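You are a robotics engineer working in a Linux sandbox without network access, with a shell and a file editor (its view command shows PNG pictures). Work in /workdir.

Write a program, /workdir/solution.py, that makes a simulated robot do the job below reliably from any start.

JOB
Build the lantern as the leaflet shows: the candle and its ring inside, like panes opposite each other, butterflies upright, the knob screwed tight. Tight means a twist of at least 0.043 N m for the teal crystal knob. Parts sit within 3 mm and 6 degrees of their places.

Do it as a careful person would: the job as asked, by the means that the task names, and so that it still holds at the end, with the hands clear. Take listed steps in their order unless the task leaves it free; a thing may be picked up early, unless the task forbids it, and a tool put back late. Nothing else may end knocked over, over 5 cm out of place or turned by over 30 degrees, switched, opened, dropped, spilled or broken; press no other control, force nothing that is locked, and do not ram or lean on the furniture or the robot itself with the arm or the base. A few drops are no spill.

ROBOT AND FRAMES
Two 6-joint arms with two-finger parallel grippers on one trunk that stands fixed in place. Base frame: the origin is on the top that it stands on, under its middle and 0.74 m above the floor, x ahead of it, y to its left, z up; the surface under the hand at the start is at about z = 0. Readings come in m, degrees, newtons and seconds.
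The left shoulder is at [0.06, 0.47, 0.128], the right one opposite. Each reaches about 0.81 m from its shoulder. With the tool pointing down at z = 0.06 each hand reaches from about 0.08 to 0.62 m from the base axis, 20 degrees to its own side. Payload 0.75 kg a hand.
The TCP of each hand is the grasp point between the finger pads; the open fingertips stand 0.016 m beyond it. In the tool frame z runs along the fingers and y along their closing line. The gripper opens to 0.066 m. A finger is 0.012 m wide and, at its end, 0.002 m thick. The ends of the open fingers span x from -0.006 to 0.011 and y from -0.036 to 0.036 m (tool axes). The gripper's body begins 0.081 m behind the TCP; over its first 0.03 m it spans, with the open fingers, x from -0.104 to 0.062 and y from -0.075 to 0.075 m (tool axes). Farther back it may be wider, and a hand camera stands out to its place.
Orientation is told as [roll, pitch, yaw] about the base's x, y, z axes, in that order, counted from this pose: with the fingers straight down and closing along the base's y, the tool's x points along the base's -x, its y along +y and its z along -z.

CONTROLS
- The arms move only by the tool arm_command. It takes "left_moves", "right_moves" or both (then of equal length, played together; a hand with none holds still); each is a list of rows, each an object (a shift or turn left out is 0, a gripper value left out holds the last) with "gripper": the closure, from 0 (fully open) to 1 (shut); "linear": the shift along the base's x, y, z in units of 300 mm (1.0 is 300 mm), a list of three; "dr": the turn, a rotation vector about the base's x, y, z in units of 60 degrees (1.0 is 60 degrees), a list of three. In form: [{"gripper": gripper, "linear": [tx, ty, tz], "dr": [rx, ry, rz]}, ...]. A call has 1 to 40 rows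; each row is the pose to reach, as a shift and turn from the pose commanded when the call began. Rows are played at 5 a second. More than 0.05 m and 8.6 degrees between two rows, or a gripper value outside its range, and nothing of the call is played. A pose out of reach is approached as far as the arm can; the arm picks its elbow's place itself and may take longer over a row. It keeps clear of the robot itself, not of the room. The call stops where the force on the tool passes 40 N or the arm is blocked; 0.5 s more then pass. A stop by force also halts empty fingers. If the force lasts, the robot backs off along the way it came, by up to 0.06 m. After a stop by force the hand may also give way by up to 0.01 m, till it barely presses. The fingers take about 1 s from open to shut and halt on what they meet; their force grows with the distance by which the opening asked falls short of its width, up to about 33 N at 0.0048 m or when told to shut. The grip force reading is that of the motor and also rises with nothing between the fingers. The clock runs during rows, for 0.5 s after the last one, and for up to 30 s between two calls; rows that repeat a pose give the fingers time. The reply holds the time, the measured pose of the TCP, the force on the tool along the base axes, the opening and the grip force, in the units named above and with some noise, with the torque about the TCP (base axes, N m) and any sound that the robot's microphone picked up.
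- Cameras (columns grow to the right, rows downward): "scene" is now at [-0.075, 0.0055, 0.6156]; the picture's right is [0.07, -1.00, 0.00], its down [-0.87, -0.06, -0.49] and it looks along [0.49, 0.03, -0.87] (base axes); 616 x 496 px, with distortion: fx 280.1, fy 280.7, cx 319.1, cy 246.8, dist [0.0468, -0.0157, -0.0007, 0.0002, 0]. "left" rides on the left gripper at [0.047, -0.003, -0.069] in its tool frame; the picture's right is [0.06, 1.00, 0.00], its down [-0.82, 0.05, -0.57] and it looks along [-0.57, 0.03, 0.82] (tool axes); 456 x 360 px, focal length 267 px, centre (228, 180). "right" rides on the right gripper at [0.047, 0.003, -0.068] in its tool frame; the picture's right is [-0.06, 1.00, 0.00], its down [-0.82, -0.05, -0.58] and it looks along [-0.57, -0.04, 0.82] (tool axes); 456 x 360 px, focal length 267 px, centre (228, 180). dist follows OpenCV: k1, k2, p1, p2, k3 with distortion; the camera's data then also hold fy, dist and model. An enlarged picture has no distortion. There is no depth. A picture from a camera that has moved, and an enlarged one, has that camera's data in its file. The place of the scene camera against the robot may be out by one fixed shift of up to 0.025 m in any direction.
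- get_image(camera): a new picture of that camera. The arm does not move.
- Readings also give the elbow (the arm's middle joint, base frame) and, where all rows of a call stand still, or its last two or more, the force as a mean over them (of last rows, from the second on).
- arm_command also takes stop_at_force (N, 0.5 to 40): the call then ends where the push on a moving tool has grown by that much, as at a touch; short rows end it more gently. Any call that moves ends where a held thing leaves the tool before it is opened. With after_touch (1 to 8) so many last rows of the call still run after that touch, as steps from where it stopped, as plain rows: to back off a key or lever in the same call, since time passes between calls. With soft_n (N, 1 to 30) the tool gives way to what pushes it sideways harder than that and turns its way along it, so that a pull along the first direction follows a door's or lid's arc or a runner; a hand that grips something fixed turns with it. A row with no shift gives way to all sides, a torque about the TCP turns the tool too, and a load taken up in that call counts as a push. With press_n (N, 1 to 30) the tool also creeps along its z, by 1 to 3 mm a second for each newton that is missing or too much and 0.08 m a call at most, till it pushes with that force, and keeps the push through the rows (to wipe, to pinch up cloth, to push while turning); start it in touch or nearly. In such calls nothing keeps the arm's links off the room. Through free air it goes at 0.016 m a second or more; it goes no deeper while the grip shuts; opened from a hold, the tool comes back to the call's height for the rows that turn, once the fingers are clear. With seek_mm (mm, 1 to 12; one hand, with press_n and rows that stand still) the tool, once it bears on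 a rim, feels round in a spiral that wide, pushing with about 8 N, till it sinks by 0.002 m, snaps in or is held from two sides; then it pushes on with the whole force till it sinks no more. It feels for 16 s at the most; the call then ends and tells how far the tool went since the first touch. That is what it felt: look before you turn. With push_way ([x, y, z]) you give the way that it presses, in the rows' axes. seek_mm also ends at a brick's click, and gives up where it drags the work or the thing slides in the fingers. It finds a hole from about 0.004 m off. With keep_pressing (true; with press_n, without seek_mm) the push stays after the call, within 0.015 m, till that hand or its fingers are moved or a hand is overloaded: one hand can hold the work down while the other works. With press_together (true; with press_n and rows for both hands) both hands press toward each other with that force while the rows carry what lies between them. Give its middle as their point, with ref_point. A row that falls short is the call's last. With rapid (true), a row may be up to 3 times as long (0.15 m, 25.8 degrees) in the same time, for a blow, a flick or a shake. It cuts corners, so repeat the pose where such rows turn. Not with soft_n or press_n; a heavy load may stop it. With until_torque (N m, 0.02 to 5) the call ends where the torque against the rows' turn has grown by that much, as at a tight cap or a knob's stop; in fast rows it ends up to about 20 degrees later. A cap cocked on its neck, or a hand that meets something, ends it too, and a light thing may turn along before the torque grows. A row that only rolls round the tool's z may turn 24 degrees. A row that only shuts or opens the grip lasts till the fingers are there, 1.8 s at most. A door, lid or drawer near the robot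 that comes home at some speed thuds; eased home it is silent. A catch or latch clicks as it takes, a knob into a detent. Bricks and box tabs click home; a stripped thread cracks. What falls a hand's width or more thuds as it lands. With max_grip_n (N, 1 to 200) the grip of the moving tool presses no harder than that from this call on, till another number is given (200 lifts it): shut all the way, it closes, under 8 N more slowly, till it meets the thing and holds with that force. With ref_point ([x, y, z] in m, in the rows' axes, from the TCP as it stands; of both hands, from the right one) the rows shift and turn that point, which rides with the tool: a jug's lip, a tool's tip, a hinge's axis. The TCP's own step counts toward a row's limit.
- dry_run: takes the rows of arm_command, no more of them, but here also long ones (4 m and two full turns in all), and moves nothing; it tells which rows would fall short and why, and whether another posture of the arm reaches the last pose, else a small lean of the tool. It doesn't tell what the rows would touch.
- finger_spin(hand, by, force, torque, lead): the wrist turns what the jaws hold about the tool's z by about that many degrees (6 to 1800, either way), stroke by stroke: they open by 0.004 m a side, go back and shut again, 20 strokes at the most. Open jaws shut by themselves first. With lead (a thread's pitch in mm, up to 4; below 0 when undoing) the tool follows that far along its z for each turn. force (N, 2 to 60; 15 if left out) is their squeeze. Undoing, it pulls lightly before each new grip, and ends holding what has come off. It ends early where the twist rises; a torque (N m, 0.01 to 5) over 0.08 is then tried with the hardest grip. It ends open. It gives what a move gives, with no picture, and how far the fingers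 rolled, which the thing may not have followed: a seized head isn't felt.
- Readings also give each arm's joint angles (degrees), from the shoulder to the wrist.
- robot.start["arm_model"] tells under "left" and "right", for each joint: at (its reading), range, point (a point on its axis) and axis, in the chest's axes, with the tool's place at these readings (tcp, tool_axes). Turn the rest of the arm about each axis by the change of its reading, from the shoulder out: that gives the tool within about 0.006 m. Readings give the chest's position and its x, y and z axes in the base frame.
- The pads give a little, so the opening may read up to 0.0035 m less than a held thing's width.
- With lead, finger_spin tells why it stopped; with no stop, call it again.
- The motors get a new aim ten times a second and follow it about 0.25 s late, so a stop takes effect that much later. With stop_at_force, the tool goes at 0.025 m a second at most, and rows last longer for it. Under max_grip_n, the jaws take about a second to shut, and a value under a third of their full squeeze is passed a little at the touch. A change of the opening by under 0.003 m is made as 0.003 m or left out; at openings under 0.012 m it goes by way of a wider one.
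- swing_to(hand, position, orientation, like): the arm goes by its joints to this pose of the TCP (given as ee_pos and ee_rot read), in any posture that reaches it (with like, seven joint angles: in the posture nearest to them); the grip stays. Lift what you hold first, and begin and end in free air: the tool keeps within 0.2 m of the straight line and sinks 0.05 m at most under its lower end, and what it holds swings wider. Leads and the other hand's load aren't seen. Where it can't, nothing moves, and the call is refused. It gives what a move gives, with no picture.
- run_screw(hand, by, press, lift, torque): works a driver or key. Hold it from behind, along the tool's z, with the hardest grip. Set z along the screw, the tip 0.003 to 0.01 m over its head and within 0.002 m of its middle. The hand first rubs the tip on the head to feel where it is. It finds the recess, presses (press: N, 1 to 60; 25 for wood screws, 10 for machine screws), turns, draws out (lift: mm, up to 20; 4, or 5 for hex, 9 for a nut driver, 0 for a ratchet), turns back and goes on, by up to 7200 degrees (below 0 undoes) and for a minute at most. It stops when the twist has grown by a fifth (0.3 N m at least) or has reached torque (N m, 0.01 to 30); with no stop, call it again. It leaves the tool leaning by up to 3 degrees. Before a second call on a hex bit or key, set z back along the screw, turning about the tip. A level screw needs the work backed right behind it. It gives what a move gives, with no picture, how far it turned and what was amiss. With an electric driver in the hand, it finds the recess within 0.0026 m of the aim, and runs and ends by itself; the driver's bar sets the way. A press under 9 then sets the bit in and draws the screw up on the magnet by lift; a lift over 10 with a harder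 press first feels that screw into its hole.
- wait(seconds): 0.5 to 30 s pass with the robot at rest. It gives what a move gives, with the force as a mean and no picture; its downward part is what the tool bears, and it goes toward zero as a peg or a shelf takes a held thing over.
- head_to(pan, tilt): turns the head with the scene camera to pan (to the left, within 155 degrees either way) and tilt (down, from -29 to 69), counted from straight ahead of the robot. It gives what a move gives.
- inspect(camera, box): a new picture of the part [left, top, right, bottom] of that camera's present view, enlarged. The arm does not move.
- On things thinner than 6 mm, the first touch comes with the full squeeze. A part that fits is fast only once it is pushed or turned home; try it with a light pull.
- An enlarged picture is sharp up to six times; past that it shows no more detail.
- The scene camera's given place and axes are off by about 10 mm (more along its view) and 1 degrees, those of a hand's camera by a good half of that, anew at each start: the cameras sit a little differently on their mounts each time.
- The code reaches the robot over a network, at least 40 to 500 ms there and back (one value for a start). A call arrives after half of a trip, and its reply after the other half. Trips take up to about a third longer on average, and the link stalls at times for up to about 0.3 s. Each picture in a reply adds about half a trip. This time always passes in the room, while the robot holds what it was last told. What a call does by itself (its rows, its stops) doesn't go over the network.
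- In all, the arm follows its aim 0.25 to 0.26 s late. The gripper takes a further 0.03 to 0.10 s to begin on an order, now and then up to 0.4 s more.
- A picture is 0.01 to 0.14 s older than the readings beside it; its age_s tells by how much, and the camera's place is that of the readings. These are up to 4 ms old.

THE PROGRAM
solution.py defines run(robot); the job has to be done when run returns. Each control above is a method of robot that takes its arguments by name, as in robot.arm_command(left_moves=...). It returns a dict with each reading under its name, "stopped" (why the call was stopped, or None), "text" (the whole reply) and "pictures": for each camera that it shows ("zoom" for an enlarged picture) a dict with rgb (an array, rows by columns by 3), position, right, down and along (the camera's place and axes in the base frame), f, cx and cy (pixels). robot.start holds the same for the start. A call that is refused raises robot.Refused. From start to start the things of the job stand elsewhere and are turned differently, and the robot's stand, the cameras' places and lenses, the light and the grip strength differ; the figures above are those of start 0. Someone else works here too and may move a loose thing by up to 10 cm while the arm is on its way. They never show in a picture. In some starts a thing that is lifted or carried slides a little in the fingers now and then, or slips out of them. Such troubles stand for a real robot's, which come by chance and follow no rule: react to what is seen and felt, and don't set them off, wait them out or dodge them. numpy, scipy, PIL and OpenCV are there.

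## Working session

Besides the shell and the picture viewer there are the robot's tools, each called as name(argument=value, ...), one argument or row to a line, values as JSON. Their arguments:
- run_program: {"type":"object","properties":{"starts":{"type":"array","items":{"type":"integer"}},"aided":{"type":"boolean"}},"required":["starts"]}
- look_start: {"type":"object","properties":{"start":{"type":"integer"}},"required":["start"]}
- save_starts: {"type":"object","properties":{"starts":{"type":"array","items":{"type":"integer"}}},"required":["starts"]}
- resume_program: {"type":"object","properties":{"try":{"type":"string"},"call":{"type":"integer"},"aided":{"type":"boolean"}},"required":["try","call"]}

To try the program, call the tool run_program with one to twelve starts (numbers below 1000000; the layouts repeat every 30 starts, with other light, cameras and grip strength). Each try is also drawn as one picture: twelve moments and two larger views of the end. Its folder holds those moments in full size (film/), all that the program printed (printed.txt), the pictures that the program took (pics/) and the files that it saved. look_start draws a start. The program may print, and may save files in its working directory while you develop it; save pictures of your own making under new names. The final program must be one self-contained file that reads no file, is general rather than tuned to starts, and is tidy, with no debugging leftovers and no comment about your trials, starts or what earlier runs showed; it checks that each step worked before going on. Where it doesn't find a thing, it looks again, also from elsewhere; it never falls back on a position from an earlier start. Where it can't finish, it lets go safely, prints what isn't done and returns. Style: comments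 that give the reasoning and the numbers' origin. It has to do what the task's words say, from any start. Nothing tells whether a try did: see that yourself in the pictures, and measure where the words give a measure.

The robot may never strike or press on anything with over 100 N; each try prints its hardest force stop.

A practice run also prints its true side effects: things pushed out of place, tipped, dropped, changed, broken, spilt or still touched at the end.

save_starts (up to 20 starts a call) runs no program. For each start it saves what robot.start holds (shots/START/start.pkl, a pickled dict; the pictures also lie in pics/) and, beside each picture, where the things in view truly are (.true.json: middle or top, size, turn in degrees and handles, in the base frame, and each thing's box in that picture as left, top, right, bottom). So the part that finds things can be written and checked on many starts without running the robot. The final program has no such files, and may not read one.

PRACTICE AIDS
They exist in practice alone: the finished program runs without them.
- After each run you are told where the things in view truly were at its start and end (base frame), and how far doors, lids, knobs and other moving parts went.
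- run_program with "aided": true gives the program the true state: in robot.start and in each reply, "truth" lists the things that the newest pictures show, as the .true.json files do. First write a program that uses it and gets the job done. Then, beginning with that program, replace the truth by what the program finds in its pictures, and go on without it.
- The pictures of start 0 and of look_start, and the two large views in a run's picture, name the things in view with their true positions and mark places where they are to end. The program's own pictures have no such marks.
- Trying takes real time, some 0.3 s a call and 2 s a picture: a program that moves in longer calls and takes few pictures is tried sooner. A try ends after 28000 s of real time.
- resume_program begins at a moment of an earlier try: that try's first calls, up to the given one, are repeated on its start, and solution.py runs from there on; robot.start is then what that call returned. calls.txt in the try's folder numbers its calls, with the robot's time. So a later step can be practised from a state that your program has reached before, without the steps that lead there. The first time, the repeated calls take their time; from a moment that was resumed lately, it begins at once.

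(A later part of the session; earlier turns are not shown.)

```bash
cd /workdir && ls && cat mk.sh && wc -l src/*.py dev/*.py | tail -60
```

```text
bak
dev
exp
mk.sh
pics
runs
shots
solution.py
src
start0
view
#!/bin/bash
cd /workdir; cat "$@" > solution.py
   188 src/a_geom.py
   107 src/b_shapes.py
   175 src/c_vision.py
   274 src/d_arm.py
   221 src/e_bench.py
   301 src/f_find.py
   138 src/g_plan.py
   238 src/h_hands.py
   182 src/i_job.py
    34 dev/basefit0.py
    62 dev/cal0.py
    60 dev/ctl0.py
    33 dev/dbg.py
     9 dev/ed.py
    14 dev/fault.py
    39 dev/fault2.py
    66 dev/hooks.py
    16 dev/jt.py
    96 dev/lib0.py
   191 dev/lib1.py
   251 dev/lib2.py
    12 dev/lint.py
    18 dev/meas.py
    13 dev/mont.py
    17 dev/plot.py
     7 dev/raw.py
    10 dev/sh.py
     8 dev/sh2.py
     7 dev/sv.py
    22 dev/t_cache.py
    12 dev/t_cases.py
    20 dev/t_fallen.py
    36 dev/t_gauge.py
    35 dev/t_model.py
    30 dev/t_moved.py
    39 dev/t_plan.py
    19 dev/t_ring.py
    34 dev/t_survey.py
    70 dev/vt.py
  3104 total
```

```bash
cd /workdir && cat src/a_geom.py src/b_shapes.py
```

```text
"""Builds the butterfly lantern in the leaflet's order: base, candle, ring, posts, panes, roof, knob.

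The parts fit within about 1.5 mm, while the arms' readings are off by ten times that. So the arms
first calibrate themselves on pictures of the lantern's base. Things are then found by matching the
edges of their known shapes in the hand cameras' pictures, and each part is measured again in the
hand, by the other hand's camera, before and while it goes in.

Lengths are in metres and angles in radians; a pose is a 4 x 4 matrix in the base frame.
"""
import collections
import contextlib
import functools
import heapq
import itertools

import cv2
import numpy as np
from scipy.optimize import least_squares
from scipy.spatial import ConvexHull
from scipy.spatial.transform import Rotation

MM = 0.001
DEG = np.pi / 180
X, Y, Z = 0, 1, 2
UP = np.array([0.0, 0.0, 1.0])


class Trouble(Exception):
    """A step did not go as planned; the caller looks again and tries anew."""


class NoWay(Trouble):
    """No plan was found, so nothing has moved."""


# ---------------------------------------------------------------------------------------- poses

def shift(x=0.0, y=0.0, z=0.0):
    pose = np.eye(4)
    pose[:3, 3] = x, y, z
    return pose


def turn(axis, angle):
    i, j = (axis + 1) % 3, (axis + 2) % 3
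    pose = np.eye(4)
    pose[i, i] = pose[j, j] = np.cos(angle)
    pose[j, i] = np.sin(angle)
    pose[i, j] = -pose[j, i]
    return pose


def motion(six):
    """The pose given by a shift and a rotation vector."""
    pose = shift(*six[:3])
    pose[:3, :3] = cv2.Rodrigues(np.array(six[3:], float))[0]
    return pose


def inverse(pose):
    result = shift(*(-pose[:3, 3] @ pose[:3, :3]))
    result[:3, :3] = pose[:3, :3].T
    return result


def apply(pose, points):
    return np.asarray(points) @ pose[:3, :3].T + pose[:3, 3]


def raised(pose, height):
    return shift(z=height) @ pose


def heading(pose):
    return np.arctan2(pose[Y, X], pose[X, X])


def unit(vector):
    return vector / np.linalg.norm(vector)


def angle_between(a, b):
    return np.arctan2(np.linalg.norm(np.cross(a, b)), np.dot(a, b))


def difference(start, end):
    """The shift and the rotation vector, in base axes, that lead from one pose to another."""
    rotation = Rotation.from_matrix(end[:3, :3] @ start[:3, :3].T)
    return np.r_[end[:3, 3] - start[:3, 3], rotation.as_rotvec()]


def apart(start, end):
    """The distance and the angle between two poses."""
    return np.linalg.norm(difference(start, end).reshape(2, 3), axis=1)


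def straight(start, end, length, angle=7 * DEG):
    """Evenly spaced poses after start up to end, at most that length and angle apart."""
    count = int(max(apart(start, end) / (length, angle))) + 1
    origin, whole = shift(*start[:3, 3]), difference(start, end)
    return [origin @ motion(whole * k / count) @ inverse(origin) @ start for k in range(1, count + 1)]


def pointing(yaw, tilt):
    """The tool's attitude: fingers down, leaning by tilt so that they point towards yaw."""
    return turn(Z, yaw) @ turn(Y, np.pi - tilt)


# --------------------------------------------------------------------------------------- solids

def points_along(a, b, spacing):
    count = int(np.linalg.norm(b - a) / spacing) + 1
    return a + (np.arange(count)[:, None] + 0.5) / count * (b - a)


class Solid:
    """A convex body, as points along its edges and the planes of its faces (outside is positive)."""

    def __init__(self, points, planes, corners=(), edges=()):
        self.points, self.planes, self.corners, self.edges = points, planes, corners, edges
        self.low, self.high = points.min(0), points.max(0)

    def at(self, pose):
        return Solid(apply(pose, self.points), self.planes @ inverse(pose))

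    def distance(self, points):
        """How far outside the points are at least."""
        return (self.planes[:, :3] @ points.T + self.planes[:, 3:]).max(0)

    def entry(self, eye, rays):
        """The multiple of each ray at which it enters the body; infinite where it misses."""
        rate = self.planes[:, :3] @ rays.T + 1e-12
        at = -(self.planes[:, :3] @ eye + self.planes[:, 3])[:, None] / rate
        first = np.where(rate < 0, at, -np.inf).max(0)
        last = np.where(rate > 0, at, np.inf).min(0)
        return np.where((first < last) & (first > 0), first, np.inf)


def hull(*outlines, spacing=8 * MM):
    """The solid that just encloses the outlines; its edges hold both ends and both faces' normals."""
    corners = np.vstack(outlines)
    shell = ConvexHull(corners)
    edges = []
    for face, neighbours in enumerate(shell.neighbors):
        for k, other in enumerate(neighbours):
            normals = shell.equations[[face, other], :3]
            if other > face and normals[0] @ normals[1] < 0.9999:
                edges.append((*corners[np.delete(shell.simplices[face], k)], *normals))
    points = np.vstack([corners] + [points_along(a, b, spacing) for a, b, _, _ in edges])
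    return Solid(points, np.unique(shell.equations.round(7), axis=0), corners, edges)


def oblong(length, width, z, x=0, y=0):
    """A level rectangle, given in mm."""
    signs = (1, 1), (-1, 1), (-1, -1), (1, -1)
    return np.array([(x + i * length / 2, y + j * width / 2, z) for i, j in signs]) * MM


def square(width, z, x=0, y=0):
    return oblong(width, width, z, x, y)


def circle(width, z, sides=32):
    """A level regular polygon, given in mm across its flats."""
    angles = (np.arange(sides) + 0.5) * 2 * np.pi / sides
    radius = width / 2 / np.cos(np.pi / sides)
    return np.c_[radius * np.cos(angles), radius * np.sin(angles), np.full(sides, z)] * MM


def block(length, width, low, high, x=0, y=0, **options):
    return hull(oblong(length, width, low, x, y), oblong(length, width, high, x, y), **options)


def rod(width, low, high, sides=32, **options):
    return hull(circle(width, low, sides), circle(width, high, sides), **options)


def gap(these, those, enough=30 * MM):
    """The clearance between two groups of solids, up to `enough`; negative where they overlap."""
    if not these or not those:
        return enough
    low, high = np.array([b.low for b in those]), np.array([b.high for b in those])
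    for a in these:
        boxes_apart = np.maximum(low - a.high, a.low - high).max(1)
        for k in np.flatnonzero(boxes_apart < enough):
            b = those[k]
            enough = min(enough, max(boxes_apart[k], min(a.distance(b.points).min(), b.distance(a.points).min())))
    return enough


# ------------------------------------------------------------------------------------- the kit

class Shape:
    """What a kind of thing looks like. Its origin is the middle of its foot, its z its upright axis.

    marks are outlines on its faces (holes, rims, prints), anticlockwise from outside. Edges lower than
    seen_above are too ragged or too shaded to go by. folds is how many turns about z leave it
    unchanged. colour is a test that the pixels of the swatch points pass.
    """

    def __init__(self, name, solids, marks=(), seen_above=-1.0, folds=4, spacing=4 * MM, colour=None, swatch=None):
        self.name, self.solids, self.marks, self.folds = name, solids, marks, folds
        self.seen_above, self.spacing, self.colour, self.swatch = seen_above, spacing, colour, swatch
        self.height = max(solid.high[Z] for solid in solids)
        self.radius = max(np.linalg.norm(solid.points - self.middle(), axis=1).max() for solid in solids)
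        edges = [edge for solid in solids for edge in solid.edges if np.linalg.norm(edge[1] - edge[0]) > 1.2 * MM]
        for mark in marks:
            facing = unit(np.cross(mark, np.roll(mark, -1, 0)).sum(0))
            edges += [(a, b, facing, facing) for a, b in zip(mark, np.roll(mark, -1, 0))]
        samples = np.array([(point, unit(b - a), one, other) for a, b, one, other in edges
                            for point in points_along(a, b, spacing) if point[Z] > seen_above])
        self.points, self.tangents, self.normals = samples[:, 0], samples[:, 1], samples[:, 2:]
        # Facets that meet at under 15 degrees stand for a round face, which shows only its contour.
        agreement = (self.normals[:, 0] * self.normals[:, 1]).sum(1)
        self.smooth = (agreement > np.cos(15 * DEG)) & (agreement < 0.9999)

    def middle(self, pose=np.eye(4)):
        return apply(pose, (0, 0, self.height / 2))

    def at(self, pose):
        return [solid.at(pose) for solid in self.solids]

    def twins(self, pose):
        """All the poses in which it is just as in this one."""
        return [pose @ turn(Z, 2 * np.pi * k / self.folds) for k in range(self.folds)]

    def edges(self, pose, eye):
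        """The edge points that show from the eye, and the edges' directions there."""
        eye = apply(inverse(pose), eye)
        front = np.einsum('ijk,ik->ij', self.normals, eye - self.points) > 0
        shown = np.flatnonzero(front.any(1) & ~(self.smooth & front.all(1)))
        if len(self.solids) > 1:
            for solid in self.solids:
                shown = shown[solid.entry(eye, self.points[shown] - eye) > 0.995]
        return apply(pose, self.points[shown]), self.tangents[shown] @ pose[:3, :3].T


def assembly(carrier, parts):
    """One shape for a carrier and the parts on it, which are given with their poses in its axes."""
    solids = [hull(apply(pose, solid.corners)) for shape, pose in parts for solid in shape.solids]
    marks = [apply(pose, mark) for shape, pose in parts for mark in shape.marks]
    return Shape(carrier.name, [*carrier.solids, *solids], [*carrier.marks, *marks], carrier.seen_above, 1,
                 carrier.spacing)


def teal(rgb):
    """Red is a third of green and blue in the teal glass, nine tenths in the green board."""
    return rgb[..., 0] + 10.0 < 0.7 * rgb[..., 1:].min(-1)


def pale(rgb):
    """Blue is nine tenths of red in the cream wax, two thirds in wood."""
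    return rgb.min(-1) > np.maximum(0.78 * rgb.max(-1), 105)


def lying(shape, middle_height, tilt=90, axis=Y):
    """The pose of a shape tipped over by so many degrees, with its middle over the origin."""
    return shift(z=middle_height * MM) @ turn(axis, tilt * DEG) @ shift(z=-shape.height / 2)


# Sizes in mm, measured on close-up pictures of the kit. 24 folds stand for a round thing.
CORNERS = [(x, y) for x in (44, -44) for y in (44, -44)]
SLOTS = -72, -24, 24, 72
BASE = Shape('base', [block(114, 114, 0, 20), rod(48, 20, 26)],
             [square(10.5, 20, x, y) for x, y in CORNERS] + [circle(42, 26)], seen_above=19.5 * MM)
CANDLE = Shape('candle', [rod(38, 0, 52), hull(circle(3.5, 56), circle(9, 62), circle(1, 73))], folds=24,
               spacing=2 * MM, colour=pale, swatch=circle(20, 46, 8))
RING = Shape('ring', [rod(48, 0, 12)], [circle(40, 12)], folds=24)
POST = Shape('post', [block(9.3, 9.3, 0, 13), block(16, 16, 13, 120),
                      hull(square(6.3, 120), square(6.3, 124), square(2, 129.5))],
             [square(4, 120, x, y) for x in (6, -6) for y in (6, -6)])
PANE = Shape('teal pane', [block(78, 3, 0, 104)], folds=2,
             swatch=np.mgrid[-30:31:10, :1, 86:99:6].reshape(3, -1).T * MM)
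WING = MM * np.array([(x, -1.6, z) for x, z in (
    (28.3, 74.7), (22, 74.8), (14, 71.6), (8.3, 67.2), (1.2, 58.8), (1, 43.8), (6, 37.7), (13, 39.2), (15.5, 36.1),
    (18.6, 37.6), (18.7, 40.2), (15.9, 43.1), (16.7, 48), (15.2, 52.3), (21.2, 55), (23.5, 57.8), (25.2, 64),
    (25.5, 70.2))])
BUTTERFLY = Shape('butterfly pane', PANE.solids, [wing * (face, face, 1) for face in (1, -1)
                                                  for wing in (WING, WING[::-1] * (-1, 1, 1))], folds=2)
ROOF = Shape('roof', [block(114, 114, 0, 6), hull(square(75, 6), square(32, 25)), block(32, 32, 25, 39.5),
                      rod(5.5, 39.5, 50, sides=4)], [square(7.6, 6, x, y) for x, y in CORNERS], seen_above=5.5 * MM)
KNOB = Shape('knob', [rod(20, 0, 12), hull(circle(14, 12, 8), circle(27, 18.5, 8), circle(27, 28.5, 8),
                                           circle(14, 34, 8))], folds=8, colour=teal, swatch=circle(10, 25, 8))
POST_RACK = Shape('post rack', [block(190, 50, 0, 22)], [square(11, 22, x) for x in SLOTS], 21.5 * MM, folds=2)
PANE_RACK = Shape('pane rack', [block(190, 100, 0, 24)], [oblong(4, 80, 24, x) for x in SLOTS], 23.5 * MM, folds=2)
BOARD = Shape('board', [block(320, 640, 0, 8, spacing=20 * MM)], seen_above=7.5 * MM, folds=1, spacing=10 * MM)
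BOARD_TOP = 8 * MM

# The ways in which each thing can rest on a level top, the likelier first.
UPRIGHT = np.eye(4)
ATTITUDES = {BASE: [UPRIGHT], CANDLE: [UPRIGHT, lying(CANDLE, 19)], RING: [UPRIGHT], POST: [lying(POST, 8)],
             PANE: [lying(PANE, 1.5, axis=X)], BUTTERFLY: [lying(PANE, 1.5, axis=X)], ROOF: [UPRIGHT],
             KNOB: [lying(KNOB, 13.5), UPRIGHT], POST_RACK: [UPRIGHT], PANE_RACK: [UPRIGHT]}
# After a fall, a long part may also rest with one end up on a rack or on the base.
PROPPED = {POST: [lying(POST, 22, 76), lying(POST, 22, 104)], ROOF: [lying(ROOF, 39, 15)]}
```

```bash
cd /workdir && cat src/i_job.py
```

```text
# -------------------------------------------------------------------------------------- the job

# Where the parts go, in the base's axes and the leaflet's order. The knob first rests on its thread.
SEATS = [(CANDLE, shift(z=20 * MM)), (RING, shift(z=26 * MM)),
         *((POST, shift(x * MM, y * MM, 7 * MM)) for y in (-44, 44) for x in (44, -44)),
         *((shape, turn(Z, side * DEG) @ shift(0, 44 * MM, 20 * MM))
           for shape, side in ((BUTTERFLY, 0), (BUTTERFLY, 180), (PANE, 270), (PANE, 90))),
         (ROOF, shift(z=126.5 * MM)), (KNOB, shift(z=172.5 * MM))]
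THREAD, PITCH = 6 * MM, 1 * MM  # the knob sinks by so much in all, and in each turn


class Builder(Handler):
    """Puts the lantern together."""

    def __init__(self, robot):
        super().__init__(robot)
        self.goal = None  # the seat of the part in hand, turned to suit the hand, in the base's axes
        self.base_moves = 4  # how often moving the base may still be tried
        self.tight = False

    def open_seats(self):
        fitted = self.riders(self.base)
        return [(shape, seat) for shape, seat in SEATS
                if not any(part.shape is shape and apart(self.base.pose @ seat, part.pose)[0] < 20 * MM
                           for part in fitted)]

    def lay_anew(self, part, target):
        """Lays a part down elsewhere, from where it can be brought to the target."""
        plan, self.goal = self.relay(part, target), None
        if plan is None:
            self.tried[part] += 1
            raise Trouble(f'no arm can bring the {part.name} to its place')
        self.pick(plan)
        self.carry_to(plan.arm, plan.target)

    def move_base(self):
        """Brings the base to the workplace. Its cup gives the fingers only 5 mm, so it skims over the board."""
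        base, self.goal = self.base, None
        self.base_moves -= 1
        for part in (self.candle, self.ring, self.roof, self.knob):
            if not part.lost and gap(BASE.at(WORKPLACE), part.shape.at(part.pose)) < 0:
                self.lay_anew(part, WORKPLACE @ dict(SEATS)[part.shape])
        others = self.solids(but=[self.board, base])
        places = self.free_places(base, WORKPLACE[:3, 3], turn(Z, heading(WORKPLACE)), 22 * MM)
        plans = (plan for place in itertools.islice(places, 0, 60, 6) for plan in self.plans(base, base.pose, place))
        if plan := next(plans, None):
            clear = all(gap(BASE.at(pose), others) > 3 * MM for pose in straight(plan.source, plan.target, 10 * MM))
            self.send_to_rest(plan.arm.other)
            self.pick(plan, 6 * MM if clear else LIFT)
            plan.arm.line(raised(plan.target, 6 * MM if clear else LIFT) @ inverse(plan.arm.in_hand), 8 * MM)
            self.set_down(plan.arm, plan.target)
            if apart(base.pose, plan.target)[0] > 15 * MM:
                raise Trouble('the base has stayed behind')
        self.base_moves = 0

    def recover(self, part, target):
        """Finds a lost part. What slips from the fingers over its slot or its seat may well drop into it."""
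        for carrier, place in filter(None, (part.slot, (self.base, target))):
            if part.pose is not None and apart(part.pose, place)[0] < 0.16:
                with contextlib.suppress(Trouble):
                    if self.stands_at(part, carrier, place, self.arms[1]):
                        return
                carrier.lost = False  # it may only have looked wrong for the want of that part
        self.search(part)

    def fetch(self, shape, seat):
        """Takes up a part for a seat. Where one first has to be found or laid anew, only that is done."""
        target = self.base.pose @ seat
        parts = [part for part in self.things if part.shape is shape and part.on is not self.base]
        # A fallen post goes first, while the lantern leaves most room; failing that last, when the rack does.
        parts = [part for part in parts if part.on is None and not self.tried[part]] or parts
        if lost := [part for part in parts if part.lost]:
            self.recover(lost[0], target)
        elif plans := [plan for part in parts for plan in self.plans(part, part.pose, target)]:
            plan = min(plans, key=lambda plan: plan.cost)
            self.goal = inverse(self.base.pose) @ plan.target
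            self.pick(plan)
        else:
            self.lay_anew(parts[0], target)

    def screw(self):
        """Turns the knob down in strokes of three quarters of a turn, each with a new grip on its flats."""
        knob, grasp = self.knob, grasp_on(KNOB, 0)
        arm = min(self.arms, key=lambda arm: apart(arm.shoulder, knob.pose)[0])
        self.send_to_rest(arm.other)
        knob.pose = min(KNOB.twins(knob.pose), key=lambda twin: abs(arm.joints_for(twin @ grasp.pose)[5] + 135 * DEG))
        self.reach_for(arm, knob, grasp)
        stops = 0
        for _ in range(13):
            # Under a grip of 10 N the pads ride over the crystal's corners before the thread could strip.
            self.close_on(arm, knob, 10)
            turned, stopped = arm.twist(270 * DEG, PITCH)
            # The stop is the thread's end only if a new grip meets it again at once.
            stops = 0 if not stopped else stops + 1 if turned < 60 * DEG else 1
            if stops == 2:
                break
            back = 45 * DEG * round(turned / (45 * DEG))
            knob.pose = knob.pose @ turn(Z, back - turned) @ shift(z=-PITCH * turned / (2 * np.pi))
            arm.grip(opening_for(grasp.width, 9 * MM))
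            arm.roll(-back)
            if apart(arm.tool, knob.pose @ grasp.pose)[0] > 3 * MM:  # the hand creeps upward as it rolls to and fro
                self.close_in(arm, knob, grasp)
        self.let_go(arm)
        on_thread = self.base.pose @ SEATS[-1][1]
        if self.stands_at(knob, self.base, raised(on_thread, -THREAD), arm):
            self.tight = stops == 2
        if not self.tight:
            raise Trouble('the knob is not tight yet')

    def advance(self):
        """Takes the next step towards the finished lantern."""
        for carrier in (self.base, *self.racks):
            if carrier.lost:
                self.search(carrier)
        seats = self.open_seats()
        arm = next((arm for arm in self.arms if arm.load), None)
        if arm and self.goal is None:
            self.carry_to(arm, arm.load.pose)
        elif arm:
            try:
                self.insert(arm, self.base.pose @ self.goal)
            finally:
                # A part that has not gone in is put back and taken anew, unless a rack makes that harder still.
                self.goal = self.goal if self.base.lost or arm.load in self.posts + self.panes else None
        elif self.base_moves:
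            self.move_base()
        elif seats:
            self.fetch(*seats[0])
        else:
            self.screw()

    def feel_loads(self):
        """Notes what has slipped from the fingers as lost, somewhere below the hand."""
        for arm in self.arms:
            if arm.load:
                with contextlib.suppress(Trouble):
                    arm.grip(0)
                if not self.holds(arm):
                    arm.load.pose, arm.load.lost, arm.load = arm.held, True, None

    def persist(self, step, done=lambda: True):
        """Repeats a step until it is done; gives up after eight mishaps with no part gained in between."""
        mishaps = collections.Counter()
        while True:
            try:
                step()
                if done():
                    return
            except Trouble as trouble:
                print(f'Trying again, as {trouble}.')
                self.feel_loads()
                mishaps[len(self.riders(self.base))] += 1
                if max(mishaps.values()) >= 8:
                    raise

    def build(self):
        for arm in self.arms:
            arm.settle()
        for step in (self.calibrate, self.survey):
            self.persist(step)
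        self.persist(self.advance, lambda: self.tight)

    def clear_off(self):
        """Puts back what is still in hand and takes both hands away."""
        for arm in sorted(self.arms, key=lambda arm: not arm.load) * 2:
            with contextlib.suppress(Trouble):
                if arm.load:
                    self.carry_to(arm, arm.load.pose)
                self.send_to_rest(arm)


def run(robot):
    builder = Builder(robot)
    try:
        builder.build()
        print('The lantern is built and its knob is tight.')
    except (Trouble, robot.Refused) as trouble:
        missing = [shape.name for shape, _ in builder.open_seats()]
        print(f'Giving up, as {trouble}. Not fitted: {", ".join(missing) or "nothing"}. The knob is not tight.')
    builder.clear_off()
```

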